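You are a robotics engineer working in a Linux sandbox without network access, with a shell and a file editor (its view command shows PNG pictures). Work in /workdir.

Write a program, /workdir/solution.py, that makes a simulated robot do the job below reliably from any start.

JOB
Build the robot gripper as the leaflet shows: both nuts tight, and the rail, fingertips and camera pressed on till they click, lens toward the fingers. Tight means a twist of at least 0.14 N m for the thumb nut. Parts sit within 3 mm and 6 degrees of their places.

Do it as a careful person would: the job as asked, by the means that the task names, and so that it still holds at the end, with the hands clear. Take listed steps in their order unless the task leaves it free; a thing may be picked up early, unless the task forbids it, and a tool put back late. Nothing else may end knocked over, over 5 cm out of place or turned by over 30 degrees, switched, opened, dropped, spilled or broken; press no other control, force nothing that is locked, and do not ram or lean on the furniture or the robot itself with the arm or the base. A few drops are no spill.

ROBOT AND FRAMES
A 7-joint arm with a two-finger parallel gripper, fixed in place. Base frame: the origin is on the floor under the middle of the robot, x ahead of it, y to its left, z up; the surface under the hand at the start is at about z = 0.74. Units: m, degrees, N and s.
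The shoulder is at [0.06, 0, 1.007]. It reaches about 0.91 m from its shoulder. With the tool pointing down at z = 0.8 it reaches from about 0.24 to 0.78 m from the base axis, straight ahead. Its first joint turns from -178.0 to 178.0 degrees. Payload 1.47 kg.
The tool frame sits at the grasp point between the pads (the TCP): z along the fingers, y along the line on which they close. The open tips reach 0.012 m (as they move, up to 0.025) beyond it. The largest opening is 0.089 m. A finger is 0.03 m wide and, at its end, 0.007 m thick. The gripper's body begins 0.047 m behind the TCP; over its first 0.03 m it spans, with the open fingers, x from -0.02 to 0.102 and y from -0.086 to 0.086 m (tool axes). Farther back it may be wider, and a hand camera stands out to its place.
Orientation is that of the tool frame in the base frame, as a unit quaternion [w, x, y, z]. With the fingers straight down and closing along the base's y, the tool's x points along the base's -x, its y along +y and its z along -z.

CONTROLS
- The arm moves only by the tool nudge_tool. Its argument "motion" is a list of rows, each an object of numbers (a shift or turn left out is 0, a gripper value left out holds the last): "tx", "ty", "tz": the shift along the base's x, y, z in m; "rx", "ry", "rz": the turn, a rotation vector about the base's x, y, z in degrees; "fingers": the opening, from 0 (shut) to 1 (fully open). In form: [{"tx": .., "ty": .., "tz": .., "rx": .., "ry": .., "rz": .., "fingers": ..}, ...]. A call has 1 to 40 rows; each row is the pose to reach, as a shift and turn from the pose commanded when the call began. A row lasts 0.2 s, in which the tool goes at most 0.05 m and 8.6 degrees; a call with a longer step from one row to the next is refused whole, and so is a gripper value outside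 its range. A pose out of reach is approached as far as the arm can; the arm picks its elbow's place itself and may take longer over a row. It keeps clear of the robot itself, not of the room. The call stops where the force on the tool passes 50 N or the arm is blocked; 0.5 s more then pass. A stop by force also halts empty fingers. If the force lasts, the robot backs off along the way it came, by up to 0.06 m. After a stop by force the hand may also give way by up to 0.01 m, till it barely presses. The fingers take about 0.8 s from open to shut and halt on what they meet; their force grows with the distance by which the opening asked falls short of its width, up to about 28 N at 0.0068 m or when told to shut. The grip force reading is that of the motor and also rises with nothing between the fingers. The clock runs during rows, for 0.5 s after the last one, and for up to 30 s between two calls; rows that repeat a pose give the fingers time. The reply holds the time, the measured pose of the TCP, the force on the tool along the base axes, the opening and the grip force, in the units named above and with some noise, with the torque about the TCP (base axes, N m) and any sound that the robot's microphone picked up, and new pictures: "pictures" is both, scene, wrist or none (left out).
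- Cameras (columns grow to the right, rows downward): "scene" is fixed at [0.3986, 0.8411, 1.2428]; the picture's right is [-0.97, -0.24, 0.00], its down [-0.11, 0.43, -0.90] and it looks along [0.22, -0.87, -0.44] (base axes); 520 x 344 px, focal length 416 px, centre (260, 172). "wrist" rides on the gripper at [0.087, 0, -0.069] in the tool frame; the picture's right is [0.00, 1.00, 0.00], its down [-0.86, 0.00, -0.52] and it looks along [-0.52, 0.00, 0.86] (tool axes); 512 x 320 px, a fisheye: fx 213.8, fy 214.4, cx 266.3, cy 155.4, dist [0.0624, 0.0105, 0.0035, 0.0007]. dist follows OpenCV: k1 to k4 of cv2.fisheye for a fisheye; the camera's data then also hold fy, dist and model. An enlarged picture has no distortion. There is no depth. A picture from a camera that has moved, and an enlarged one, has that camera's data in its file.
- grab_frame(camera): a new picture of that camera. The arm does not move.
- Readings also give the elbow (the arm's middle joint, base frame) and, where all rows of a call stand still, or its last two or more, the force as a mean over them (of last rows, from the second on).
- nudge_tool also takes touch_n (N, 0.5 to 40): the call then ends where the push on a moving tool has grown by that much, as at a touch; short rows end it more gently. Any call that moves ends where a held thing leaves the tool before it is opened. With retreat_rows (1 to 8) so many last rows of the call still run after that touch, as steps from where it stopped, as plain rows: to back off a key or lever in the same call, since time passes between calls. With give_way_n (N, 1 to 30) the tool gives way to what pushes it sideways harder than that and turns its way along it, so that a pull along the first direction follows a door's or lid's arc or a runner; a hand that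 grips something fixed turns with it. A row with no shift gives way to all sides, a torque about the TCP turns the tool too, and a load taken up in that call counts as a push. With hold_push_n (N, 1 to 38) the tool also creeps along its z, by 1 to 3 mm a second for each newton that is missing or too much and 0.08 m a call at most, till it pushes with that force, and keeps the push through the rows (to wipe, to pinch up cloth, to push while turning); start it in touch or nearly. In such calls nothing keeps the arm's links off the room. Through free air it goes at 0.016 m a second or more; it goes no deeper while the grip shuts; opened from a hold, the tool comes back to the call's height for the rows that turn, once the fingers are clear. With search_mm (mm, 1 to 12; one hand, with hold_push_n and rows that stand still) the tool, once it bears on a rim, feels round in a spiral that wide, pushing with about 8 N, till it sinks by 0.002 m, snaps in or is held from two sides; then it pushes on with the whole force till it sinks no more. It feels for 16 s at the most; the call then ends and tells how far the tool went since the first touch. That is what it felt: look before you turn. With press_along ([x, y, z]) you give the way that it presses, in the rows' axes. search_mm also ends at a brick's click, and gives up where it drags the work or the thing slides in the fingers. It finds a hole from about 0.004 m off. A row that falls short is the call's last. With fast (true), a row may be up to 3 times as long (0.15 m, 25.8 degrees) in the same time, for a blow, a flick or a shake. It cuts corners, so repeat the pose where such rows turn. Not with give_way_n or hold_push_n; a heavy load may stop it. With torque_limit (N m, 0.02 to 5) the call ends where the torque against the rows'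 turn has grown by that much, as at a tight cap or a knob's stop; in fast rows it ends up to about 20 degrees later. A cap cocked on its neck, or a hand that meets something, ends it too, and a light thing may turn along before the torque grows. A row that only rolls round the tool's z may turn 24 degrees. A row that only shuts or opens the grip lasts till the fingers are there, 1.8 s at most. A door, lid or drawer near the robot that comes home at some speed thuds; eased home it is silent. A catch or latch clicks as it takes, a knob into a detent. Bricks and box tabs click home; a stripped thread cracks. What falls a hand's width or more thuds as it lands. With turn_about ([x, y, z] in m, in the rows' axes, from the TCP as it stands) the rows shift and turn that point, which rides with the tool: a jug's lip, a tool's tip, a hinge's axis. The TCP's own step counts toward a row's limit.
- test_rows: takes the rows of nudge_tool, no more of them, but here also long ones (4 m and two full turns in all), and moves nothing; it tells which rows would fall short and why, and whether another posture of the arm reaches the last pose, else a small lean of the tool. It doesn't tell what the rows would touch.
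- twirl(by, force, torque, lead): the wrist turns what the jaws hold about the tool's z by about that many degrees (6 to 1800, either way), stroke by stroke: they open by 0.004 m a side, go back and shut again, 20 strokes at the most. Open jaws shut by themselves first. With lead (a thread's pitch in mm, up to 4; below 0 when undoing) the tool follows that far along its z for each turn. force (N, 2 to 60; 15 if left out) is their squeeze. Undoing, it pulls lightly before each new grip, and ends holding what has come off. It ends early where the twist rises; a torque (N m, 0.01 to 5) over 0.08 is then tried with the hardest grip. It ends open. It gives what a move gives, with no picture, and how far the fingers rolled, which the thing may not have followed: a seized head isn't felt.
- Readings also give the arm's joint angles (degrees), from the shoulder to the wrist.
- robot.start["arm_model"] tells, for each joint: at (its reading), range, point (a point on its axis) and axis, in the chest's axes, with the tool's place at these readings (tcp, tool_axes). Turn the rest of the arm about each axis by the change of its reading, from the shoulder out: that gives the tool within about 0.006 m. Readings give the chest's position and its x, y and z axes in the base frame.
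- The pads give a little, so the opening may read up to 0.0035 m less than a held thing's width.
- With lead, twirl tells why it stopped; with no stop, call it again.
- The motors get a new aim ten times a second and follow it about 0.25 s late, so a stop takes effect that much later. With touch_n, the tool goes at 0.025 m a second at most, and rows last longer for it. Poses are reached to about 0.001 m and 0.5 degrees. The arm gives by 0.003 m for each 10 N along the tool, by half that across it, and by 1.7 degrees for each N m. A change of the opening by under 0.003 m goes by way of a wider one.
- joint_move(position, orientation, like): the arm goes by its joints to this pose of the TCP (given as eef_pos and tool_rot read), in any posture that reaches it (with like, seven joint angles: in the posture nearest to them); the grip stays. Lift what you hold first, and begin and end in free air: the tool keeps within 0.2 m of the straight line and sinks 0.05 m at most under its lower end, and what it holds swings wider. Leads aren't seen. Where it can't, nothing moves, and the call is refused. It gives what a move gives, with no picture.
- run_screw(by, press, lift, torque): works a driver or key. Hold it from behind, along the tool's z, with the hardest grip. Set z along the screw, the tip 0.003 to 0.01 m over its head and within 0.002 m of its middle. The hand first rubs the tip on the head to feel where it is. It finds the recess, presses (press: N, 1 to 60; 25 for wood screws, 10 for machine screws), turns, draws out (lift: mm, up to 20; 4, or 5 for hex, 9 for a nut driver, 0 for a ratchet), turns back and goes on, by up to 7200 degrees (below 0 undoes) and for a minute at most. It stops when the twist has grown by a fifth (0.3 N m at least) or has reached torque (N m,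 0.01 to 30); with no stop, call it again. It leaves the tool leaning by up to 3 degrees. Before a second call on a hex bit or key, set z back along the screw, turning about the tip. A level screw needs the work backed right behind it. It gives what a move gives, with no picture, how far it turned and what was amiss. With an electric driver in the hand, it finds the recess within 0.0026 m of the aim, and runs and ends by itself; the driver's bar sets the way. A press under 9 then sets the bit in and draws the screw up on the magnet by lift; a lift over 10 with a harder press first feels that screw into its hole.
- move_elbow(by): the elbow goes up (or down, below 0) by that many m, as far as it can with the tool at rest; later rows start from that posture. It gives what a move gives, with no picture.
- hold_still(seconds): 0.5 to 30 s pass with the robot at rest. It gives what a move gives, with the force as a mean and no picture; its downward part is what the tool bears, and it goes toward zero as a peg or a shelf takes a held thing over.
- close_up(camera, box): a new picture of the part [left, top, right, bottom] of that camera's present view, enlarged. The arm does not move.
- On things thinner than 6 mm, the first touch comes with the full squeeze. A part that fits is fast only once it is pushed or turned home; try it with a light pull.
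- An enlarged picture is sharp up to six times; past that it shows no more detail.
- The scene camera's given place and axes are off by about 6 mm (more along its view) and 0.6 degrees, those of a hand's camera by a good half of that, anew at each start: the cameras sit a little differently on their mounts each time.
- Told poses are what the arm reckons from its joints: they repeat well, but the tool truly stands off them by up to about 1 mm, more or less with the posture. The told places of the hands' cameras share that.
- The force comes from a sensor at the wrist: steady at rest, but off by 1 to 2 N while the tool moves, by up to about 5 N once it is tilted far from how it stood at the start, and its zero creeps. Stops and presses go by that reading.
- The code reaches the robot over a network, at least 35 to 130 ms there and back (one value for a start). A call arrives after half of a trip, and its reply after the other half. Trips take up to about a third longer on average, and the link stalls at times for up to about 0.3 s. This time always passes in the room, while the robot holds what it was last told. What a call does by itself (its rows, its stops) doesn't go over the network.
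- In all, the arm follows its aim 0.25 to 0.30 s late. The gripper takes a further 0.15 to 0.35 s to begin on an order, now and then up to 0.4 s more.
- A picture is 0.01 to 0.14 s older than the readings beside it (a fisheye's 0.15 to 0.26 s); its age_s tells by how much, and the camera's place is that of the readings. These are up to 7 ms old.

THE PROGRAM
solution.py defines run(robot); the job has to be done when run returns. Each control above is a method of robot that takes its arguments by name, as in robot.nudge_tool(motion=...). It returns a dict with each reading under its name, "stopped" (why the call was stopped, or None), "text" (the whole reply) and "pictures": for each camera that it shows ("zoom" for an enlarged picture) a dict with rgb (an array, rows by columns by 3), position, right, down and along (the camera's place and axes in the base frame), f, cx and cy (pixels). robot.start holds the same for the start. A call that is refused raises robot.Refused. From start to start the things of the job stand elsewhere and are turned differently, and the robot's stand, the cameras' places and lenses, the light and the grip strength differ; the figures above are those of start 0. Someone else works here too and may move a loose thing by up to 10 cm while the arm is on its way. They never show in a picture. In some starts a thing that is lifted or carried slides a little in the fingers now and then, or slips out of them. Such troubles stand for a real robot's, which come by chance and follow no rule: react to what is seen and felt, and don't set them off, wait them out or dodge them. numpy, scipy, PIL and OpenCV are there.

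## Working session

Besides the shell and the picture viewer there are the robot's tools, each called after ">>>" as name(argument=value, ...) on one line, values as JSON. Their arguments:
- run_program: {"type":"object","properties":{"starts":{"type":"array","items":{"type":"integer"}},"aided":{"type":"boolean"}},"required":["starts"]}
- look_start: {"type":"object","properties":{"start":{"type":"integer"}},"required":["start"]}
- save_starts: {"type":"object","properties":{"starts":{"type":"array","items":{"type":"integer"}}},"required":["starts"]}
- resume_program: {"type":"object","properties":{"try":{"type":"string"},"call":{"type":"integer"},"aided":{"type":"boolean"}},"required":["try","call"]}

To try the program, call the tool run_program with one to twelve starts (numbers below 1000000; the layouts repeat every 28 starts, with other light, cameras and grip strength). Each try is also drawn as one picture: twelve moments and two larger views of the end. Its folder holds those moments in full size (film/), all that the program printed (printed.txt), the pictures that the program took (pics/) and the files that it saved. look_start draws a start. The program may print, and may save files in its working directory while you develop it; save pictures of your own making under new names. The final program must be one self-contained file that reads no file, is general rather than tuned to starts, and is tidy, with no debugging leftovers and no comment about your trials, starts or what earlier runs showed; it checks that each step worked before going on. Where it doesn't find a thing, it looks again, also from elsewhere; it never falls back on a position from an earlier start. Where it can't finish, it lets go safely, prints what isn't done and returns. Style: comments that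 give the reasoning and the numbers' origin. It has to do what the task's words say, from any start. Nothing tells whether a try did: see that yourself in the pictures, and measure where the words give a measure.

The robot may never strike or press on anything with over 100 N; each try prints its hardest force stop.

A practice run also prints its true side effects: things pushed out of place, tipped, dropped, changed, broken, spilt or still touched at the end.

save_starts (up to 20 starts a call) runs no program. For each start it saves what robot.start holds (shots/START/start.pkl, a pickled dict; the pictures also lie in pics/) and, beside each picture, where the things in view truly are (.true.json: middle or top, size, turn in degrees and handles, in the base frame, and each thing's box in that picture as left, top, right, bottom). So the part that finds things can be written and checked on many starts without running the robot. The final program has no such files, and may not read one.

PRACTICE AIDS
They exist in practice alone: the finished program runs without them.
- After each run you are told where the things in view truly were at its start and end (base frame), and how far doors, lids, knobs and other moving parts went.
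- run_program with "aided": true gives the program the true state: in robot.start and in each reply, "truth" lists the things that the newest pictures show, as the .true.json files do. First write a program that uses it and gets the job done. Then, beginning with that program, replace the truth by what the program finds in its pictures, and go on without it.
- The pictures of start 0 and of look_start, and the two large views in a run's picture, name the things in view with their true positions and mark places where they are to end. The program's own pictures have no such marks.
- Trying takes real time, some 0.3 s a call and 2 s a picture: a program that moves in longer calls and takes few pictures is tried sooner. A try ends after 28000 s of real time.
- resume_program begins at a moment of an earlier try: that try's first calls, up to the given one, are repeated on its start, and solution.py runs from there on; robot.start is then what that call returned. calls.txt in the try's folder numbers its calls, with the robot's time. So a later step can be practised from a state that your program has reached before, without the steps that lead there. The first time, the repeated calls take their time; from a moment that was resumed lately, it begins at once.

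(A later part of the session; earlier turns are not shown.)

```bash
cd /workdir && cat src/a_geom.py src/b_parts.py src/c_view.py
```

```text
import collections
import contextlib
import functools
import itertools
import math
import re

import cv2
import numpy as np
from scipy.spatial import ConvexHull, KDTree
from scipy.spatial.transform import Rotation

MM = 1e-3
UP = np.array([0.0, 0.0, 1.0])


# ---------------------------------------------------------------------------
# Rigid motions. A pose is a 4 x 4 matrix, in metres; angles are in degrees.
# ---------------------------------------------------------------------------

def pose(rot=None, at=(0, 0, 0)):
    T = np.eye(4)
    if rot is not None:
        T[:3, :3] = rot
    T[:3, 3] = at
    return T


def turn(axis, angle):
    c, s = math.cos(math.radians(angle)), math.sin(math.radians(angle))
    return np.array({'x': [[1, 0, 0], [0, c, -s], [0, s, c]],
                     'y': [[c, 0, s], [0, 1, 0], [-s, 0, c]],
                     'z': [[c, -s, 0], [s, c, 0], [0, 0, 1]]}[axis], float)


def inverse(T):
    return pose(T[:3, :3].T, -T[:3, :3].T @ T[:3, 3])


def apply(T, points):
    return np.asarray(points) @ T[:3, :3].T + T[:3, 3]


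def shifted(T, by):
    return pose(T[:3, :3], T[:3, 3] + by)


def raised(T, mm):
    return shifted(T, mm * MM * UP)


def rotvec(rot):
    return Rotation.from_matrix(rot).as_rotvec()


def twisted(T, step, about):
    """T shifted by step[:3] and turned by the rotation vector step[3:] about a point."""
    rot = Rotation.from_rotvec(step[3:]).as_matrix()
    return pose(rot @ T[:3, :3], rot @ (T[:3, 3] - about) + about + step[:3])


def angle_between(A, B):
    cosine = (np.trace(A[:3, :3].T @ B[:3, :3]) - 1) / 2
    return math.degrees(math.acos(min(1.0, max(-1.0, cosine))))


def heading(vector):
    return math.degrees(math.atan2(vector[1], vector[0]))


def unit(v):
    return v / (np.linalg.norm(v, axis=-1, keepdims=True) + 1e-12)


# ---------------------------------------------------------------------------
# Solids: unions of convex prisms, with prisms cut out of them. Sizes in mm.
# ---------------------------------------------------------------------------

def rect(width, depth, radius=0.0, at=(0, 0), steps=4):
    """Outline of a rectangle with round corners, counter-clockwise."""
    points = []
    for k, (sx, sy) in enumerate(((1, 1), (-1, 1), (-1, -1), (1, -1))):
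        for a in np.radians(90 * k + np.linspace(0, 90, steps + 1 if radius else 1)):
            p = (at[0] + sx * (width / 2 - radius) + radius * math.cos(a),
                 at[1] + sy * (depth / 2 - radius) + radius * math.sin(a))
            if not points or min(math.dist(p, points[-1]), math.dist(p, points[0])) > 1e-6:
                points.append(p)
    return points


def disc(diameter, at=(0, 0), steps=4):
    return rect(diameter, diameter, diameter / 2, at, steps)


class Prism:
    """A convex outline drawn out along an axis; without a colour it is a hollow."""
    AXES = {'z': (0, 1, 2), 'y': (0, 2, 1), 'x': (1, 2, 0)}

    def __init__(self, outline, low, high, colour=None, axis='z'):
        self.outline = np.array(outline, float) * MM
        self.low, self.high, self.colour = low * MM, high * MM, colour
        self.frame = np.eye(3)[list(self.AXES[axis])]
        self.sides = np.roll(self.outline, -1, 0) - self.outline
        self.normals = unit(self.sides[:, ::-1] * (1, -1))
        self.offsets = (self.normals * self.outline).sum(1)

    def contains(self, points):
        local = points @ self.frame.T
        inside = (local[:, 2] > self.low) & (local[:, 2] < self.high)
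        inside[inside] = (local[inside, :2] @ self.normals.T < self.offsets).all(1)
        return inside

    def corners(self):
        return np.vstack([np.c_[self.outline, np.full(len(self.outline), h)]
                          for h in (self.low, self.high)]) @ self.frame

    def edges(self):
        """Each edge as its two ends, the normals of its two faces, and whether it is rounded."""
        for i, (p, side, n) in enumerate(zip(self.outline, self.sides, self.normals)):
            before = self.normals[i - 1]
            yield np.array([(*p, self.low), (*p, self.high), (*before, 0), (*n, 0)]) @ self.frame, before @ n > 0.9
            for h, way in ((self.low, -1), (self.high, 1)):
                yield np.array([(*p, h), (*(p + side), h), (0, 0, way), (*n, 0)]) @ self.frame, False


class Solid:
    """A shape with what vision and planning need: edge points, surface points and a voxel grid."""

    def __init__(self, prisms, spacing=1.5, voxel=0.5):
        self.prisms, self.voxel = prisms, voxel * MM
        self.corners = np.vstack([p.corners() for p in prisms if p.colour])
        self.low, self.high = self.corners.min(0), self.corners.max(0)
        self.centre = (self.low + self.high) / 2
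        self.radius = np.linalg.norm(self.high - self.low) / 2
        self.sample_edges(spacing * MM)
        self.grid = None

    def material(self, points):
        """For each point the number of the prism that fills it, or -1."""
        which = np.full(len(points), -1)
        for k, prism in enumerate(self.prisms):
            which[prism.contains(points)] = k if prism.colour else -1
        return which

    def sample_edges(self, spacing):
        rows = []
        for prism in self.prisms:
            for (a, b, n1, n2), rounded in prism.edges():
                count = max(1, round(np.linalg.norm(b - a) / spacing))
                rows += [(*(a + (b - a) * (k + 0.5) / count), *unit(b - a), *n1, *n2, rounded)
                         for k in range(count)]
        rows = np.array(rows)
        # Two faces part the space round an edge into four wedges. It is a true
        # edge of the solid where one or three of them are filled.
        point, n1, n2 = rows[:, :3], rows[:, 6:9], rows[:, 9:12]
        outward, across = unit(n1 + n2), unit(n1 - n2)
        probes = (-outward, -across, across, outward)
        filled = np.stack([self.material(point + 0.05 * MM * way) >= 0 for way in probes], 1)
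        keep = filled.sum(1) % 2 == 1
        self.points, self.tangents = point[keep], rows[keep, 3:6]
        self.n1, self.n2, self.rounded, self.filled = n1[keep], n2[keep], rows[keep, 12] > 0, filled[keep]

    def facing(self, eye):
        """Which edge points face the eye (given in the solid's frame), and which of them are outline."""
        sight = eye - self.points
        wedge = 2 * ((sight * self.n1).sum(1) > 0) + ((sight * self.n2).sum(1) > 0)
        rows = np.arange(len(wedge))
        front = ~self.filled[rows, wedge]
        outline = front & ~self.filled[rows, 3 - wedge]
        return np.where(self.rounded, outline, front), outline

    def voxels(self):
        if self.grid is None:
            axes = [np.arange(a + self.voxel / 2, b, self.voxel) for a, b in zip(self.low, self.high)]
            grid = np.zeros([len(a) for a in axes], bool)
            for prism in self.prisms:
                order = prism.frame.argmax(1)
                u, v, w = (axes[k] for k in order)
                # Half a voxel is shaved off, so that a line of sight along a face stays free.
                shave = self.voxel * (0.5 if prism.colour else -0.5)
                plane = np.stack(np.meshgrid(u, v, indexing='ij'), -1)
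                inside = (plane @ prism.normals.T < prism.offsets - shave).all(-1)
                block = inside[..., None] & (w > prism.low + shave) & (w < prism.high - shave)
                grid[block.transpose(np.argsort(order))] = bool(prism.colour)
            self.grid = np.pad(grid, 1)
        return self.grid

    def occupies(self, points):
        grid = self.voxels()
        index = np.clip(((points - self.low) / self.voxel + 1).astype(int), 0, np.array(grid.shape) - 1)
        return grid[index[..., 0], index[..., 1], index[..., 2]]

    def hides(self, points, eye):
        """Which of the points (in the solid's frame) it hides from the eye."""
        way = unit(eye - points) + 1e-9
        a, b = (self.low - points) / way, (self.high - points) / way
        near = np.maximum(np.minimum(a, b).max(1), self.voxel)
        far = np.minimum(np.maximum(a, b).min(1), np.linalg.norm(eye - points, axis=1))
        hidden = far > near
        if hidden.any():
            along = near[hidden, None] + (far - near)[hidden, None] * np.linspace(0, 1, 28) ** 1.5
            hidden[hidden] = self.occupies(points[hidden, None] + along[..., None] * way[hidden, None]).any(1)
        return hidden


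# ---------------------------------------------------------------------------
# The kit. Sizes are in mm, measured in enlarged pictures. Each part's frame has
# its origin in the middle of its underside and stands as in the leaflet, with
# x along the rail and y toward the camera post.
# ---------------------------------------------------------------------------

def at(x=0.0, y=0.0, z=0.0, yaw=0.0):
    return pose(turn('z', yaw), np.array([x, y, z]) * MM)


class Grip:
    """Two opposite faces to hold: the axis across them, and the box (mm) that they bound, slanted about x."""

    def __init__(self, axis, x, y, z, cost=0.0, slant=0.0):
        box = np.array([(-v, v) if np.isscalar(v) else v for v in (x, y, z)]) * MM
        # In the grip's frame, as in the tool's, the fingers close along y.
        rot = {'x': turn('z', 90), 'y': np.eye(3), 'z': turn('x', 90)}[axis]
        self.frame, self.cost = pose(turn('x', slant) @ rot, box.mean(1)), cost
        self.size = np.abs(rot.T @ np.ptp(box, axis=1))


class Kind(Solid):
    """A kind of part. Its twins are the turns that leave it the same; lies is how it is laid out."""

    def __init__(self, name, prisms, grips=(), twins=(), lies=np.eye(3), **options):
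        super().__init__(prisms, **options)
        self.name, self.colour, self.grips = name, prisms[0].colour, grips
        self.twins, self.usual = [np.eye(4), *twins], self.resting(lies)

    def resting(self, rot):
        """The pose in which the part, so turned, stands on the plane z = 0 over the origin."""
        return pose(rot, (*-(rot @ self.centre)[:2], -(self.corners @ rot[2]).min()))

    def flipped(self, T):
        """The pose turned end for end in each of three ways, with the bulk in the same place and on the same floor."""
        poses = [T @ pose(turn(axis, 180), self.weight_at - turn(axis, 180) @ self.weight_at) for axis in 'xyz']
        floor = apply(T, self.corners)[:, 2].min()
        return [shifted(U, (floor - apply(U, self.corners)[:, 2].min()) * UP) for U in poses]

    def weight_at(self):
        return self.low + (np.argwhere(self.voxels()).mean(0) - 0.5) * self.voxel

    def inner(self):
        """Some points within the part, reckoned from its centre."""
        return self.low + (np.random.default_rng(0).choice(np.argwhere(self.voxels()), 24) - 0.5) * self.voxel - self.centre

    def steadiness(self, rot):
        """By how many degrees the part, standing so turned, may tilt before it falls over."""
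        arms = (self.corners - self.weight_at) @ rot.T
        feet = arms[arms[:, 2] < arms[:, 2].min() + 0.15 * MM]
        margin = -ConvexHull(feet[:, :2], qhull_options='QJ').equations[:, 2].max()
        return math.degrees(math.atan2(margin, -arms[:, 2].min()))

    def rest_of(self, ups):
        """The number of the rest that is nearest to having these directions of the part upward."""
        return (ups @ np.array([(rest @ twin)[2, :3] for rest in self.rests for twin in self.twins]).T).argmax(-1) // len(self.twins)

    def rests(self):
        """The ways in which the part can stand or lie on a table, the usual one first."""
        found = [self.usual]
        for down in ConvexHull(self.corners).equations[:, :3]:
            rot = Rotation.align_vectors([-UP], [down])[0].as_matrix()
            known = any((rest @ twin)[2, :3] @ down < -0.998 for rest in found for twin in self.twins)
            if not known and self.steadiness(rot) > 3:
                found.append(self.resting(rot))
        return found


HALF_TURN = [at(yaw=180)]
SIDES = (1, -1)


def peg(width, depth, middle, low, high, colour, chamfer=1.2):
    """An upright peg, and the four hollows that chamfer its end."""
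    prisms = [Prism(rect(width, depth, 0, middle), low, high, colour)]
    for (axis, size, centre), s in itertools.product(zip('yx', (width, depth), middle), SIDES):
        side = centre + s * size / 2
        prisms.append(Prism([(side, high - chamfer), (side, high), (side - s * chamfer, high)][::s], -25, 25, axis=axis))
    return prisms


FOOT = Kind('foot', [
    Prism(rect(169.8, 110, 9.8), 2, 15.9, 'slate'),
    Prism(rect(140, 80), 0, 2, 'slate'),
    *(Prism(disc(6, (62 * s, 0)), 15.9, 31, 'pin') for s in SIDES)], twins=HALF_TURN, spacing=2.5)
HOUSING = Kind('housing', [
    Prism(rect(149.65, 25.8, 12.9, steps=6), 0, 5.75, 'blue'),
    Prism(rect(49.75, 46.7, 2.8), 0, 35.75, 'blue'),
    Prism(rect(25.9, 43.9, 1, (0, 31.95)), 0, 23.7, 'blue'),
    Prism(rect(28.8, 34.7), 6, 35.75),
    Prism(rect(16.6, 12.4, 0, (0, 44)), 6, 23.7),
    *(Prism(disc(6.9, (62 * s, 0)), 0, 5.75) for s in SIDES)],
    [Grip('x', 24.9, 20, (8, 35.7)), Grip('y', 22, 23.4, (25, 35.7), 0.3), Grip('x', 13, (25, 53), (0, 23.7), 1),
     Grip('y', (28, 62), 12.9, (0, 5.7), 2), Grip('y', (-62, -28), 12.9, (0, 5.7), 2)], spacing=2)
NUT = Kind('nut', [
    Prism(disc(21.3, steps=6), 3.6, 13.5, 'brass'),
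    Prism(disc(16.3, steps=6), 0, 3.6, 'brass'),
    Prism(disc(6.7), 0, 13.5)],
    [Grip('y', 2, 10.9, (3.6, 13.5)), Grip('z', 6, 6, (0, 13.7), 0.5)],
    [at(yaw=a) for a in range(15, 360, 15)])
SERVO = Kind('servo', [
    Prism(rect(28, 34), 0, 39.6, 'black'),
    *peg(6.1, 10, (0, 0), 39.6, 53.2, 'brass')],
    [Grip('x', 14, 17, (0, 39.6)), Grip('y', 14, 17, (0, 39.6))], HALF_TURN)
RAIL = Kind('rail', [
    Prism(rect(183.75, 47.2, 2.9), 0, 9.55, 'steel'),
    *(Prism(rect(61.8, 47.2, 3.1, (60.98 * s, 0)), 9.55, 15.5, 'steel') for s in SIDES),
    Prism(rect(171.1, 31), 9.55, 15.5),
    Prism(rect(28.75, 34.7), 0, 9.55)],
    [Grip('y', 28, 23.6, (0, 9.5)), Grip('y', (33, 88), 23.6, (0, 15.5), 2), Grip('y', (-88, -33), 23.6, (0, 15.5), 2),
     Grip('z', 28, 23.6, (0, 9.5), 2)], HALF_TURN, spacing=2.5)
CRANK = Kind('crank', [
    Prism(rect(17.8, 53.9, 8.9, steps=5), 0, 9.5, 'red'),
    Prism(rect(6.5, 10.45), 0, 9.5),
    *(Prism(disc(5, (0, 18 * s)), 9.5, 19.9, 'pin') for s in SIDES)],
    [Grip('x', 8.9, 18, (0, 9.5)), Grip('y', 2, 27, (0, 9.5), 1), Grip('z', 8, 14, (0, 9.5), 1)], HALF_TURN)
SLIDER = Kind('slider', [
    Prism(rect(48, 30.1, 2), 0, 9.75, 'white'),
    Prism(rect(28, 30.1, 2, (10, 0)), 9.75, 27.75, 'white'),
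    Prism(rect(14.6, 20.5, 0, (10, 0)), 10, 27.75),
    Prism(disc(5, (-16, 8)), 9.75, 20.1, 'pin')],
    [Grip('y', (-2, 22), 15, (0, 27.7)), Grip('x', (-4, 24), 13, (11, 27.7), 0.5), Grip('x', 24, 13, (0, 9.7), 0.5),
     Grip('z', (-2, 22), 14, (0, 27.8), 0.5)])
LINK = Kind('link', [
    Prism(rect(59, 12.9, 6.45, steps=5), 0, 7.6, 'yellow'),
    *(Prism(disc(6.15, (23 * s, 0)), 0, 7.6) for s in SIDES)],
    [Grip('y', 23, 6.45, (0, 7.6)), Grip('x', 29.5, 2, (0, 7.6), 1), Grip('z', 23, 6.45, (0, 7.6), 1)],
    HALF_TURN + [pose(turn(axis, 180), (0, 0, 7.6 * MM)) for axis in 'xy'])
FINGER = Kind('finger', [
    Prism([(-10.7, 18), (10.6, 18), (10.9, 38.6), (-4.4, 65.1), (-21.7, 65.1), (-21.45, 56.9)], -9.9, 9.9, 'orange', 'y'),
    Prism(rect(14, 19.8), 0, 18, 'orange'),
    *peg(8.1, 14, (-12.9, 0), 65.1, 84, 'orange')],
    [Grip('x', (-17, -9), 7, (66, 83)), Grip('x', 7, 9.9, (0, 17), 0.3), Grip('y', (-13, 3), 9.9, (30, 62))],
    lies=turn('x', 90))
FINGER_PEG = Solid(FINGER.prisms[1:2], spacing=1)
FINGERTIP = Kind('fingertip', [
    Prism(rect(17.8, 23.9, 2.1), 0, 31.5, 'black'),
    Prism(rect(8.7, 14.6), 0, 18)],
    [Grip('x', 8.9, 10, (0, 31.5)), Grip('y', 7, 12, (0, 31.5)), Grip('z', 8, 11, (0, 31.5), 0.5)], HALF_TURN)
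POST = Kind('post', [
    Prism(rect(16, 12), 0, 49.5, 'green'),
    Prism([(-6, 49.5), (6, 49.5), (20, 81.5), (8, 81.5)], -8, 8, 'green', 'x'),
    *peg(10, 8.1, (0, 14), 81.5, 93.8, 'green')],
    [Grip('x', 8, (6, 15), (66, 81)), Grip('x', 8, 6, (22, 49), 0.3), Grip('x', 5, (10, 18), (82.5, 93), 0.6),
     Grip('y', 5, (10, 18), (82.5, 93), 0.8), Grip('y', 8, 6, (10, 46), 0.8),
     Grip('y', 8, (1.5, 12.5), (51, 80), 0.8, slant=-23.6)])
CAMERA = Kind('camera', [
    Prism(rect(41.6, 24, 4), 0, 30.1, 'grey'),
    Prism(disc(17.7, (0, 17.6)), -17.8, -12, 'black', 'y'),
    Prism(rect(10.6, 8.7), 0, 12)],
    [Grip('x', 20.8, 8, (0, 30)), Grip('y', 7, (-17.8, 12), (11, 24), 1.5), Grip('z', 18, 10, (0, 30.1), 0.5)])

# What stands on the table besides: the post's rack, and the leaflet, which leans back from its lower edge.
RACK = Kind('rack', [
    Prism(rect(200, 60, 5), 0, 16, 'wood'),
    *(Prism(rect(15, 21, 0, (x, 0)), 4, 16) for x in (-50, 20))], spacing=2.5)
LEAFLET = Kind('leaflet', [Prism([(0, 0), (3, 0), (135, 264), (132, 264)], -210, 210, 'paper', 'x')],
               spacing=6, voxel=2)
POST_IN_RACK = at(75, 0, 4)


# ---------------------------------------------------------------------------
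# Pictures, and fitting a solid's edges to them
# ---------------------------------------------------------------------------

# The hand camera in the tool frame as the data sheet gives it: right, down, along, place.
NOMINAL_MOUNT = pose(np.array([[0, 1, 0], [-0.8559, 0, -0.5172], [-0.5172, 0, 0.8559]]).T, (0.0868, 0, -0.0688))


class View:
    """An enlarged (distortion-free) picture of the hand camera, taken with the TCP at a given place."""

    def __init__(self, picture, tcp, mount):
        # A picture's axes are given to more places than the tool's own reading.
        axes = Rotation.from_matrix(np.c_[picture['right'], picture['down'], picture['along']]).as_matrix()
        self.tool = pose(axes @ NOMINAL_MOUNT[:3, :3].T, tcp)
        self.f, self.middle = picture['f'], np.array([picture['cx'], picture['cy']]) - 0.5
        self.size = np.array(picture['rgb'].shape[1::-1])
        # On a logarithmic scale an edge is as strong in shadow as in full light.
        self.log = np.log(picture['rgb'].astype(np.float32) + 12)
        self.blurred = {}
        self.place(mount)
        # Most of a picture is smooth, so its median slope (grey levels a pixel) is that of its grain.
        rows = self.smooth(1.0)[::4]
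        self.grain = np.median(contrast(rows[:, 2:] - rows[:, :-2]) * np.exp(rows[:, 1:-1].mean(-1))) / 2

    def place(self, mount):
        self.camera = self.tool @ mount
        self.eye = self.camera[:3, 3]

    def level(self, point, height):
        """A point found at a wrong height shows that the camera's distance is off. Mend that; returns the shift."""
        shift = self.onto(self.project(point), height) - point
        self.place(inverse(self.tool) @ shifted(self.camera, shift))
        return shift

    def project(self, points):
        local = (points - self.eye) @ self.camera[:3, :3]
        depth = np.maximum(local[..., 2:], 0.01)
        return local[..., :2] / depth * self.f + self.middle

    def sight(self, pixels):
        rays = (np.asarray(pixels, float) - self.middle) / self.f
        return np.concatenate([rays, np.ones_like(rays[..., :1])], -1) @ self.camera[:3, :3].T

    def onto(self, pixels, height):
        way = self.sight(pixels)
        return self.eye + way * (height - self.eye[2]) / np.minimum(way[..., 2:], -0.05)

    def within(self, pixels, margin=3):
        return ((pixels > margin) & (pixels < self.size - 1 - margin)).all(-1)

    def smooth(self, sigma):
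        if sigma not in self.blurred:
            self.blurred[sigma] = cv2.GaussianBlur(self.log, (0, 0), sigma)
        return self.blurred[sigma]


def lookup(image, pixels):
    flat = pixels.reshape(-1, pixels.shape[-2], 2).astype(np.float32)
    values = cv2.remap(image, flat, None, cv2.INTER_LINEAR, borderMode=cv2.BORDER_REPLICATE)
    return values.reshape(pixels.shape[:-1] + image.shape[2:])


def contrast(step):
    """The size of a step in log colour. A change of hue counts more: shadows and gloss have little."""
    grey = step.mean(-1, keepdims=True)
    return np.sqrt(grey[..., 0] ** 2 + 2.0 * ((step - grey) ** 2).sum(-1))


def seen_edges(view, group, motion, others):
    """The edge points of a moved group that the view should show, with their directions and worth.

    The points are given as they stood before the motion. An outline is worth more than an edge
    between two faces of one colour, which the light may hide.
    """
    placed = [(solid, motion @ T) for solid, T in group]
    rows = []
    for (solid, T), (_, before) in zip(placed, group):
        eye = apply(inverse(T), view.eye)
        front, outline = solid.facing(eye)
        front &= view.within(view.project(apply(T, solid.points)))
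        # An edge that points at the camera has no length to be seen.
        front &= np.abs((unit(eye - solid.points) * solid.tangents).sum(1)) < 0.95
        rows.append(np.c_[apply(before, solid.points[front]), solid.tangents[front] @ before[:3, :3].T,
                          np.where(outline[front], 1.0, 0.4)])
    rows = np.vstack(rows)
    for solid, T in [*placed, *others]:
        back = inverse(T)
        rows = rows[~solid.hides(apply(back @ motion, rows[:, :3]), apply(back, view.eye))]
    return rows[:, :3], rows[:, 3:6], rows[:, 6]


def match_edges(view, points, tangents, reach):
    """Look across each projected edge point, up to reach (m) either way, for the picture's edge.

    Returns how far off it lies (m), along which direction in space, and a weight for its clearness.
    """
    pixels = view.project(points)
    along = unit(view.project(points + MM * tangents) - pixels)
    normal = along[:, ::-1] * (1, -1)
    span = max(2.5, reach * view.f / np.median(np.linalg.norm(points - view.eye, axis=1)))
    stride = max(0.5, span / 16)
    offsets = np.arange(-math.ceil(span / stride) - 2, math.ceil(span / stride) + 3) * stride
    image = view.smooth(1.0 if stride < 1.5 else 2.0)
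    line = pixels[:, None] + offsets[:, None] * normal[:, None]
    profile = sum(lookup(image, line + k * along[:, None]) for k in (-2, 0, 2)) / 3
    slope = contrast(profile[:, 2:] - profile[:, :-2]) / (2 * min(stride, 1.5))
    left, mid, right = slope[:, :-2], slope[:, 1:-1], slope[:, 2:]
    offsets = offsets[2:-2]
    peak = (mid >= left) & (mid > right)
    merit = peak * mid / (mid + 0.03) * np.exp(-(offsets / span) ** 2)
    rows, best = np.arange(len(points)), merit.argmax(1)
    a, b, c = left[rows, best], mid[rows, best], right[rows, best]
    offset = offsets[best] + stride * np.clip((a - c) / np.minimum(2 * (a - 2 * b + c), -1e-9), -0.5, 0.5)
    # Grain alone makes slopes of about 0.006 a pixel in full light, and on the log scale steeper ones in the dark.
    grain = np.maximum(0.006, 1.3 * view.grain / np.exp(profile[rows, best + 2].mean(-1)))
    weight = peak[rows, best] * np.clip((b - grain) / (0.014 + grain), 0, 1)
    across = np.c_[normal, -(normal * (pixels - view.middle)).sum(1) / view.f] @ view.camera[:3, :3].T
    depth = (points - view.eye) @ view.camera[:3, 2]
    return offset * depth / view.f / np.linalg.norm(across, axis=1), unit(across), weight


class Fit(collections.namedtuple('Fit', 'motion borne expected')):
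    """A motion, and how many edge points the pictures bear out after it, of how many that they should show."""

    @property
    def share(self):
        return self.borne / max(self.expected, 1)

    @property
    def evidence(self):
        return self.borne - 0.5 * self.expected


UNITS = np.repeat([MM, math.radians(1)], 3)
FINE = (2, 1.2, 0.8, 0.5, 0.5)


def fit(views, group, frame, doubt, reaches, others=()):
    """Move a rigid group of (solid, pose) pairs till its edges lie on those of the pictures.

    doubt says how far the group may be off, along (mm) and about (degrees) the axes of frame.
    reaches (mm) say how far each round looks for the edges. The others may hide some of them.
    """
    about, axes = frame[:3, 3], np.kron(np.eye(2), frame[:3, :3])
    prior = axes @ np.diag((np.array(doubt) * UNITS) ** -2.0) @ axes.T
    motion, total, since = np.eye(4), np.zeros(6), math.inf
    size = max(np.linalg.norm(apply(T, solid.centre) - about) + solid.radius for solid, T in group)
    for reach in np.array(reaches) * MM:
        if since > 2 * MM:
            seen, since = [seen_edges(view, group, motion, others) for view in views], 0
        normal, slope, borne, expected = prior.copy(), -prior @ total, 0, 0
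        for view, (points, tangents, worth) in zip(views, seen):
            if len(points) < 4:
                continue
            points = apply(motion, points)
            off, across, weight = match_edges(view, points, tangents @ motion[:3, :3].T, reach)
            pixel = np.linalg.norm(points - view.eye, axis=1) / view.f
            borne += worth @ ((np.abs(off) < np.maximum(0.4 * MM, pixel)) * np.minimum(1, 2 * weight))
            expected += worth.sum()
            # An edge is found to about 0.1 mm, but neighbours err alike, so a picture counts as 60 points.
            weight = weight / (1 + (off / np.maximum(0.4 * reach, pixel)) ** 2) ** 2
            weight *= min(1, 60 / len(points)) / np.maximum(0.1 * MM, 0.4 * pixel) ** 2
            rows = np.c_[across, np.cross(points - about, across)]
            normal += rows.T @ (rows * weight[:, None])
            slope += rows.T @ (weight * off)
        step = np.linalg.solve(normal, slope)
        motion, total, about = twisted(motion, step, about), total + step, about + step[:3]
        since += np.linalg.norm(step[:3]) + size * np.linalg.norm(step[3:])
    return Fit(motion, borne, expected)


def wide_fit(views, group, frame, doubt, others=()):
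    """A fit that may have far to go. Edges that run side by side can trap it, so a poor one starts anew from around."""
    reaches = (max(3, 1.2 * max(doubt[:3])), 3, *FINE)
    best = fit(views, group, frame, doubt, reaches, others)
    for step in np.vstack([np.diag(doubt), -np.diag(doubt)]):
        if best.share < 0.88 and np.abs(step).max() >= 2:
            start = frame @ twisted(np.eye(4), 1.5 * step * UNITS, np.zeros(3)) @ inverse(frame)
            result = fit(views, [(solid, start @ T) for solid, T in group], start @ frame, doubt, reaches, others)
            if result.share > best.share + 0.04 and result.borne > best.borne:
                best = result._replace(motion=result.motion @ start)
    return best
```

```bash
cd /workdir && cat src/m_work.py src/e_arm.py; cat dev/tt.sh dev/vlib.py dev/slib.py dev/sheet.py
```

```text
# ---------------------------------------------------------------------------
# Taking parts and setting them down
# ---------------------------------------------------------------------------

class Handler:
    """Moves single parts about the table."""

    def __init__(self, robot):
        self.arm = Arm(robot)
        self.scene = Scene(self.arm, robot.start['pictures'])

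    def approach(self, thing, tool, gap):
        """Hover, see where the part truly is, and bring the fingers to it. Returns the tool's pose aimed at."""
        arm, planned = self.arm, thing.pose
        self.scene.travel(tool @ at(z=-HOVER), gap)
        self.scene.locate(thing)
        if apart(thing.kind, planned, thing.pose) > 0.005 or angle_between(planned, thing.pose) > 6:
            raise Surprise(f'the {thing.kind.name} lies otherwise than it seemed')
        tool = thing.pose @ inverse(planned) @ tool
        arm.creep([tool @ at(z=-40), tool], 4, 4)
        if math.dist(arm.tool[:3, 3], tool[:3, 3]) > 0.002:
            self.back_out(gap)
            raise Trouble(f'the fingers stopped short of the {thing.kind.name}')
        return tool

    def back_out(self, gap):
        self.arm.grip(gap)
        self.arm.follow([self.arm.tool @ at(z=-35)], pace=0.5)

    def take(self, move):
        arm, thing = self.arm, move.thing
        tool = self.approach(thing, move.tool, move.opening)
        arm.grip(0)
        # The pads give, so the gap may read up to 3.5 mm less than the width.
        if not -0.004 < arm.gap - move.width < 0.002:
            self.back_out(move.opening)
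            raise Trouble(f'the fingers did not close on the {thing.kind.name}')
        # The pads centre the part and square it up; within their plane it stays as it lay.
        off = inverse(arm.tool) @ tool
        thing.hold = pose(turn('y', math.degrees(rotvec(off[:3, :3])[1])), off[:3, 3] * (1, 0, 1)) @ move.hold
        thing.width, self.scene.held = arm.gap, thing
        aside = way_out(self.scene, thing)
        if aside is not None:
            arm.creep([raised(arm.tool, 2), raised(shifted(arm.tool, aside), 2)], 5, 2)
        # What stands in a slot or socket comes out straight up, and slowly.
        sunk = -self.scene.relief().above(thing.corners, 1)
        if sunk > 0.003 and arm.creep([shifted(arm.tool, (min(sunk, 0.03) + 0.003) * UP)], 15):
            self.scene.check_hold()
            self.let_go()
            raise Trouble(f'the {thing.kind.name} is stuck')
        self.scene.check_hold()

    def held_corners(self):
        held = self.scene.held
        return apply(self.arm.tool @ held.hold, held.kind.corners)

    def measure_hold(self, view):
        """See how the part sits in the fingers.

        One picture tells its distance only to 1 or 2 mm, so its depth in the fingers is left as the arm found it,
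        unless the edges show a slide. An upright hand takes a part truly to 0.5 mm, so there only a slide counts
        that shows across the line of sight.
        """
        arm, thing = self.arm, self.scene.held
        others = self.scene.around(thing)
        frame, group = arm.tool @ at(z=tip_reach(arm.gap) / MM - 8), [(thing.kind, thing.pose)]
        firm = fit([view], group, frame, (1, 0.2, 0.1, 0.2, 0.6, 0.3), (3, *FINE), others)
        slid = wide_fit([view], group, frame, (3, 0.2, 3, 0.4, 6, 0.6), others)
        differ = np.linalg.norm(apply(firm.motion, thing.corners) - apply(slid.motion, thing.corners), axis=1).mean()
        margin = -0.01 if differ > 1.8 * MM and slid.borne > 45 else 0.1
        across = np.cross(apply(slid.motion, thing.corners) - thing.corners, unit(thing.corners - view.eye))
        shown = lean_of(arm.tool) > 15 or np.linalg.norm(across, axis=1).mean() > MM
        result = slid if shown and slid.share > firm.share + margin else firm
        if max(firm.share, slid.share) < SEEN:
            raise Trouble(f'the {thing.kind.name} does not sit in the fingers as it should')
        thing.hold = inverse(arm.tool) @ result.motion @ thing.pose

    def let_go(self):
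        thing = self.scene.held
        thing.pose, self.scene.held = self.arm.tool @ thing.hold, None
        self.back_out(thing.width + PLAY)

    def set_down(self, place, brace=None, look=True):
        """Put the held part on the table. One that is to be braced comes down 5 mm short and is slid to its wall."""
        scene, arm, thing = self.scene, self.arm, self.scene.held
        short = np.zeros(3) if brace is None else 0.005 * brace
        place = shifted(place, -short)
        tool, width = place @ inverse(thing.hold), round(thing.width, 3)
        scene.travel(raised(tool, 14 - min(0, scene.relief().spare(tool[None], width, width)[0]) / MM))
        if look:
            self.measure_hold(arm.look(self.held_corners(), 130))
            tool = place @ inverse(thing.hold)
        if not arm.creep([pose(tool[:3, :3], (*tool[:2, 3], arm.aim[2])), raised(tool, 3)], 3, 2):
            arm.creep([raised(tool, -8)], 2, 0.6)
        scene.check_hold()
        if look and arm.tool[2, 3] - tool[2, 3] > 0.006:
            scene.blocked.append(np.r_[place[:2, 3], TABLE_Z])
            raise Trouble(f'the {thing.kind.name} met something where it was to be set down')
        if brace is not None:
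            arm.creep([raised(arm.tool, 1), raised(shifted(arm.tool, 1.7 * short), 1)], 2, 0.5)
            arm.creep([raised(arm.tool, -5)], 2, 0.5)
        self.let_go()
        thing.pose, thing.doubt, thing.staged = shifted(place, short), LEVEL if brace is None else PROPPED, True
        if not look:
            scene.lose(thing)

    def put_aside(self):
        """Free the hand after some trouble. If the part's hold is in doubt, it is set down by touch and sought anew."""
        scene = self.scene
        try:
            self.set_down(plan_rest(scene, scene.held))
        except Trouble as trouble:
            print(f'While setting a part down: {trouble}.')
            if scene.held:
                self.set_down(plan_rest(scene, scene.held), look=False)

    def push(self, push):
        """Slide a part along with the shut fingers. It may turn or tumble as it goes, so it is then sought anew."""
        arm, thing = self.arm, push.thing
        # Should the part need another push, this one wasn't good enough.
        self.scene.failed[thing.kind].append(inverse(thing.pose) @ push.tool)
        tool = self.approach(thing, push.tool, 0)
        if push.on_top:
            # The arm gives 0.3 mm a newton, so 1.5 mm past the touch it bears with about 5 N.
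            arm.creep([raised(tool, -11)], 2, 0.6)
            tool = raised(arm.tool, -1.5)
            arm.follow([tool], pace=0.05)
        arm.creep([shifted(tool, push.way)], 10 if push.on_top else 5, 2.5)
        thing.pose = shifted(thing.pose, arm.tool[:3, 3] - tool[:3, 3])
        self.scene.lose(thing)
        clear = raised(arm.tool, 3) if push.on_top else shifted(arm.tool, -0.003 * unit(push.way))
        arm.follow([clear, clear @ at(z=-40), raised(clear @ at(z=-40), 50)], pace=0.4)


# ---------------------------------------------------------------------------
# The arm: reach, paths, and the calls that move it
# ---------------------------------------------------------------------------

SHOULDER = np.array([0.06, 0.0, 1.007])
DOWN = np.diag([1.0, -1.0, -1.0])
# From the arm model: the wrist's bend lies 0.247 m behind the TCP and 0.076 m
# aside, the forearm is 0.351 m long, and with the upper arm it spans 0.649 m.
HAND_LENGTH, WRIST_OFFSET, FOREARM, ARM_SPAN = 0.247, 0.076, 0.351, 0.649


def wrist_of(tools):
    """Where the wrist's bend stands for these tool poses, with its offset turned to the shoulder."""
    axis = tools[..., :3, 2]
    back = tools[..., :3, 3] - HAND_LENGTH * axis
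    home = SHOULDER - back
    return back + WRIST_OFFSET * unit(home - (home * axis).sum(-1, keepdims=True) * axis)


def spare_reach(tools):
    """By how much the arm could stretch further; below zero the pose is out of reach."""
    return ARM_SPAN - np.linalg.norm(wrist_of(tools) - SHOULDER, axis=-1)


def polar(tools):
    """Tool poses as bearing, radius, height, lean outward, lean sideways and roll.

    The bearing is about the first joint's angle and the roll about the last one's, negated,
    so a straight line in these numbers keeps both joints within their range.
    """
    x, y, z = np.moveaxis(tools[..., :3, 3] - SHOULDER * (1, 1, 0), -1, 0)
    bearing = np.arctan2(y, x)
    local = Rotation.from_rotvec(-bearing[..., None] * UP).as_matrix() @ tools[..., :3, :3]
    axis = local[..., 2]
    lean = unit(axis[..., :2]) * np.arccos(np.clip(-axis[..., 2:], -1, 1))
    level = Rotation.from_rotvec(np.stack([-lean[..., 1], lean[..., 0], 0 * x], -1)).as_matrix() @ local
    roll = np.arctan2(level[..., 1, 0], level[..., 0, 0])
    return np.stack([np.degrees(bearing), np.hypot(x, y), z,
                     *np.moveaxis(np.degrees(lean), -1, 0), np.degrees(roll)], -1)


def from_polar(numbers):
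    bearing, radius, height, outward, sideways, roll = numbers
    lean = Rotation.from_rotvec([sideways, -outward, 0], degrees=True).as_matrix()
    spin = turn('z', bearing)
    return pose(spin @ lean @ turn('z', roll) @ DOWN, spin @ (radius, 0, height) + SHOULDER * (1, 1, 0))


def between(A, B, share):
    step = np.r_[B[:3, 3] - A[:3, 3], rotvec(B[:3, :3] @ A[:3, :3].T)]
    return twisted(A, step * share, A[:3, 3])


def paced(path, pace):
    """Poses along a path, one for each row, with a soft start and stop; pace 1 is 0.047 m or 8 degrees a row."""
    lengths = [max(np.linalg.norm(B[:3, 3] - A[:3, 3]) / 0.047, angle_between(A, B) / 8.0, 1e-6)
               for A, B in zip(path, path[1:])]
    marks = np.r_[0, np.cumsum(lengths)]
    for count in itertools.count(1):
        k = np.arange(count)
        steps = np.minimum(pace, np.minimum(0.35 * (k + 1), 0.1 + 0.35 * k[::-1]))
        if steps.sum() >= marks[-1]:
            break
    places = np.interp(np.cumsum(steps) / steps.sum() * marks[-1], marks, np.arange(len(path)))
    legs = np.minimum(places.astype(int), len(path) - 2)
    return [between(path[k], path[k + 1], at - k) for k, at in zip(legs, places)]


def fisheye_pixels(picture, local):
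    """Pixels of the hand camera's full picture for points in its own frame."""
    aside = np.linalg.norm(local[..., :2], axis=-1, keepdims=True) + 1e-9
    angle = np.arctan2(aside, local[..., 2:])
    bent = angle * (1 + sum(k * angle ** (2 * n + 2) for n, k in enumerate(picture['dist'])))
    return local[..., :2] / aside * bent * (picture['f'], picture['fy']) + (picture['cx'], picture['cy'])


class Trouble(Exception):
    """Something did not go as planned; the text says what."""


class Surprise(Trouble):
    """A part has slipped, or is not where it was thought to be."""


class Arm:
    """The robot's controls, in terms of tool poses."""

    def __init__(self, robot):
        self.robot, self.lens = robot, robot.start['pictures']['wrist']
        self.mount, self.sounds = NOMINAL_MOUNT, []
        self.note(robot.start)

    def note(self, reply, aim=None):
        w, x, y, z = reply['tool_rot']
        self.reply, self.gap = reply, reply['finger_gap']
        self.tool = pose(Rotation.from_quat([x, y, z, w]).as_matrix(), reply['eef_pos'])
        self.hear(reply)
        # Rows count from the commanded place, which the joints' steps miss by up to 0.7 mm. It isn't told,
        # so it is reckoned along, and taken from the reading after anything but a plain move.
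        self.aim = self.tool[:3, 3].copy()
        if aim is not None and not reply['stopped'] and math.dist(aim, self.aim) < 1.5 * MM:
            self.aim += 0.75 * (aim - self.aim)
        return reply

    def hear(self, reply):
        """A catch snaps as it takes, and pops as it lets go."""
        self.sounds += re.findall('snap|pop', str(reply.get('heard')))

    def call(self, control, aim=None, **arguments):
        try:
            return self.note(getattr(self.robot, control)(**arguments), aim)
        except self.robot.Refused as refusal:
            raise Trouble(f'{control} was refused ({refusal})') from refusal

    def aimed(self):
        return pose(self.tool[:3, :3], self.aim)

    def numbers(self):
        """The present pose in polar numbers, with the roll unwrapped to suit the last joint."""
        numbers = polar(self.tool)
        numbers[5] -= 360 * round((numbers[5] + self.reply['joint angles'][6]) / 360)
        return numbers

    def nudge(self, poses, gap=None, **options):
        rows = []
        for T in poses:
            values = np.r_[T[:3, 3] - self.aim, np.degrees(rotvec(T[:3, :3] @ self.tool[:3, :3].T))]
            rows.append(dict(zip(('tx', 'ty', 'tz', 'rx', 'ry', 'rz'), map(float, values))))
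            if gap is not None:
                rows[-1]['fingers'] = float(np.clip(gap / FULL_GAP, 0, 1))
        return self.call('nudge_tool', poses[-1][:3, 3], motion=rows, **options)

    def follow(self, path, gap=None, pace=1.0, **options):
        """Go along a path from the present pose. True if nothing stopped the arm."""
        poses = paced([self.aimed(), *path], pace)
        for k in range(0, len(poses), 40):
            if self.nudge(poses[k:k + 40], gap, **options)['stopped'] or any('out of reach' in key for key in self.reply):
                break
        return not self.reply['stopped']

    def creep(self, path, touch, step=3.0):
        """Go along a path in rows of step (mm) till the push grows by touch (N). True if it did.

        A stop takes 0.25 s and the arm gives 0.3 mm a newton, so the push overshoots by 4 N for each mm of step.
        """
        return not self.follow(path, pace=step / 47, touch_n=touch)

    def grip(self, gap):
        self.nudge([self.aimed()], gap)

    def feel(self, push, reach):
        """Bear down and feel round in a spiral of this reach (mm) for the way in, then push on (N)."""
        self.nudge([self.aimed()] * 3, hold_push_n=push, press_along=[0, 0, -1], search_mm=reach)

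    def raise_elbow(self):
        """Clearances are reckoned with the elbow up, from where it drifts as the third joint shows."""
        if abs(self.reply['joint angles'][2]) > 25:
            self.call('move_elbow', by=0.2)

    def wound(self):
        """Whether the wrist has turned over, as it may when the hand passes through line with the forearm."""
        return abs(self.reply['joint angles'][4]) > 90 and self.reply['joint angles'][5] < 0

    def swing_to(self, bearing):
        """Go by the joints to a pose high over the table, with wrist and elbow as usual: the first that isn't refused."""
        for lean, roll in itertools.product((0, 40), (0, 90, -90)):
            tool = from_polar((bearing, 0.4 + lean / 400, 1.06, lean, 0, roll))
            x, y, z, w = Rotation.from_matrix(tool[:3, :3]).as_quat().tolist()
            with contextlib.suppress(Trouble):
                return self.call('joint_move', position=tool[:3, 3].tolist(), orientation=[w, x, y, z],
                                 like=[float(bearing), -15, 0, 115, 0, 80 - lean, -roll])

    def look(self, points, least=86):
        """An enlarged picture that holds these points. 86 px is the box that is enlarged six times."""
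        pixels = fisheye_pixels(self.lens, apply(inverse(self.tool @ self.mount), points))
        height, width = self.lens['rgb'].shape[:2]
        low, high = np.clip([pixels.min(0), pixels.max(0)], 0, (width, height))
        half = min(max(least, *(high - low)), height) / 2
        x, y = np.clip((low + high) / 2, half, (width - half, height - half))
        return self.zoom([x - half, y - half, x + half, y + half])

    def zoom(self, box):
        reply = self.robot.close_up(camera='wrist', box=[int(round(v)) for v in box])
        self.hear(reply)
        view = View(reply['pictures']['zoom'], self.tool[:3, 3], self.mount)
        self.tool = view.tool
        return view
#!/bin/bash
# tt.sh RUN_startX firstline lastline : trace without the fits of built parts
sed -n "$2,$3p" /workdir/runs/$1/trace.txt | grep -v 'move_elbow\|^     j' | awk '/^ inspect|wide v[0-9]+ build/{q=1} /^ (take|set_down|put_in|push|make_way)|^==|^!!|^  #/{q=0} !(q && /^  fit/)' | grep -v 'detect.*new \[\]' | sed -E 's/ +/ /g; s/\[ /[/g; s/ \]/]/g; s/-0\. /0 /g; s/([0-9])\. /\1 /g; s/([0-9])\.\]/\1]/g; s/it sank and bears again, or is held from two sides/SANK/; s/the tool went since the first touch/since/; s/hold_push_n/push/' | cut -c1-${W:-170}
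from scenes import *
def vload(run,n):
    d=pickle.load(open((glob.glob(f'/workdir/runs/{run}') or sorted(glob.glob(f'/workdir/runs/{run}*')))[-1]+'/v%03d.pkl'%n,'rb'))
    v=View(d['pic'],d['tcp'],d['mount']); v.gap=d['gap']; v.pic=d['pic']; v.stage=d['stage']; st=d['state']
    th=[]
    for t in st['things']:
        x=Thing(KINDS[t['kind']],t['pose']); vars(x).update(t,kind=x.kind); th.append(x)
    held=th[st['held']] if st['held'] is not None else None
    if held: held.pose=v.tool@held.hold
    v.things,v.held,v.built,v.green=th,held,{n:th[k] for n,k in st['built'].items()},st['green']
    v.hand=(hand_shadow(v.gap),v.tool)
    return v
from vlib import *
class FakeArm:
    gap=FULL_GAP; sounds=[]
def sload(run,n):
    d=pickle.load(open(f'/workdir/runs/{run}/state{n}.pkl','rb'))
    s=Scene.__new__(Scene); s.arm=FakeArm(); s.arm.mount=d['mount']; s.arm.lens=d['lens']; s.table=Table.__new__(Table); vars(s.table).update(d['table'])
    def mk(t):
        x=Thing(KINDS[t['kind']],t['pose']); vars(x).update(t,kind=x.kind); return x
    s.things=[mk(t) for t in d['things']]; s.lost=[mk(t) for t in d['lost']]; s.held=None; s.green=d['green']; s.calibrated=True
    s.blocked,s.failed=[],collections.defaultdict(list); s.cells=np.array(list(itertools.product(np.arange(0, 1.05, 0.02), np.arange(-1, 1, 0.02), [TABLE_Z])))
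    b=Builder.__new__(Builder); b.scene=s; b.arm=s.arm; b.built={n:s.things[k] for n,k in d['built'].items()}; b.given_up=0
    return b
import sys,cv2,numpy as np,glob
run=(glob.glob('/workdir/runs/'+sys.argv[1]) or sorted(glob.glob('/workdir/runs/'+sys.argv[1]+'*')))[-1]; ns=[]
for a in sys.argv[2:]:
    if '-' in a: x,y=a.split('-'); ns+=range(int(x),int(y)+1)
    else: ns.append(int(a))
ims=[im for im in (cv2.imread('%s/v%03d.jpg'%(run,n)) for n in ns) if im is not None]
ims=[cv2.resize(im,(512,512)) for im in ims]
n=min(len(ims),3 if len(ims)<=6 else 4 if len(ims)<=12 else 6)
while len(ims)%n: ims.append(0*ims[0])
im=np.vstack([np.hstack(ims[j:j+n]) for j in range(0,len(ims),n)]); s=min(1,1600/im.shape[1])
cv2.imwrite('/tmp/a.png',cv2.resize(im,None,fx=s,fy=s,interpolation=cv2.INTER_AREA))
```

```bash
cd /workdir && grep -n '^==\|^!!' runs/022_start59/trace.txt | sed -n 1,80p; cat runs/022_start59/printed.txt | head -40
```

```text
12:== housing  try 0 (call 19) cpu 7
33:== first nut  try 0 (call 32) cpu 14
66:== second nut  try 0 (call 50) cpu 17
100:== servo  try 0 (call 69) cpu 19
119:== rail  try 0 (call 80) cpu 21
138:== crank  try 0 (call 91) cpu 23
157:== first slider  try 0 (call 102) cpu 24
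176:== second slider  try 0 (call 113) cpu 25
195:== first link  try 0 (call 124) cpu 26
203:!! At the first link: the link left the fingers. (call 129)
224:== first link  try 1 (call 143) cpu 32
245:== second link  try 0 (call 155) cpu 33
265:== first finger  try 0 (call 166) cpu 34
279:== first finger  try 1 (call 176) cpu 36
300:== second finger  try 0 (call 188) cpu 39
314:== second finger  try 1 (call 198) cpu 40
334:== first fingertip  try 0 (call 209) cpu 42
354:== second fingertip  try 0 (call 221) cpu 45
396:== post  try 0 (call 233) cpu 48
416:== camera  try 0 (call 245) cpu 50
452:!! At the camera: not to be seen in place: camera. (call 264)
486:== camera  try 1 (call 280) cpu 62
531:!! At the camera: the camera does not go in. (call 310)
537:!! While setting a part down: the camera does not sit in the fingers as it should. (call 312)
583:!! At the camera: not to be seen in place: post. (call 335)
609:== post  try 1 (call 347) cpu 80
620:!! At the post: the post does not sit in the fingers as it should. (call 354)
626:!! While setting a part down: the post does not sit in the fingers as it should. (call 356)
658:== post  try 2 (call 373) cpu 102
662:!! At the post: the post is not where it was. (call 375)
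689:== post  try 3 (call 388) cpu 122
693:!! At the post: the post is not where it was. (call 390)
724:== post  try 4 (call 407) cpu 143
729:!! At the post: the post is not where it was. (call 410)
760:== post  try 5 (call 427) cpu 161
765:!! At the post: the post is not where it was. (call 430)
793:== post  try 6 (call 444) cpu 180
797:!! At the post: the post is not where it was. (call 446)
827:== post  try 7 (call 462) cpu 198
832:!! At the post: the post is not where it was. (call 465)
860:== post  try 8 (call 479) cpu 216
864:!! At the post: the post is not where it was. (call 481)
895:== post  try 9 (call 498) cpu 238
900:!! At the post: the post is not where it was. (call 501)
926:== post  try 10 (call 514) cpu 259
930:!! At the post: the post is not where it was. (call 516)
959:== post  try 11 (call 532) cpu 279
963:!! At the post: the post is not where it was. (call 534)
989:== post  try 12 (call 547) cpu 297
993:!! At the post: the post is not where it was. (call 549)
1022:== post  try 13 (call 565) cpu 317
1027:!! At the post: the post is not where it was. (call 568)
1053:== post  try 14 (call 581) cpu 338
1057:!! At the post: the post is not where it was. (call 583)
1086:== post  try 15 (call 599) cpu 358
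1091:!! At the post: the post is not where it was. (call 602)
1095:!! Not done: post, camera, the last look. (call 604)
At the first link: the link left the fingers.
At the camera: not to be seen in place: camera.
At the camera: the camera does not go in.
While setting a part down: the camera does not sit in the fingers as it should.
At the camera: not to be seen in place: post.
At the post: the post does not sit in the fingers as it should.
While setting a part down: the post does not sit in the fingers as it should.
At the post: the post is not where it was.
At the post: the post is not where it was.
At the post: the post is not where it was.
At the post: the post is not where it was.
At the post: the post is not where it was.
At the post: the post is not where it was.
At the post: the post is not where it was.
At the post: the post is not where it was.
At the post: the post is not where it was.
At the post: the post is not where it was.
At the post: the post is not where it was.
At the post: the post is not where it was.
At the post: the post is not where it was.
At the post: the post is not where it was.
Not done: post, camera, the last look.
```

```bash
cd /workdir && python dev/sheet.py 022_start59 70-76
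```

```text
(no output)
```

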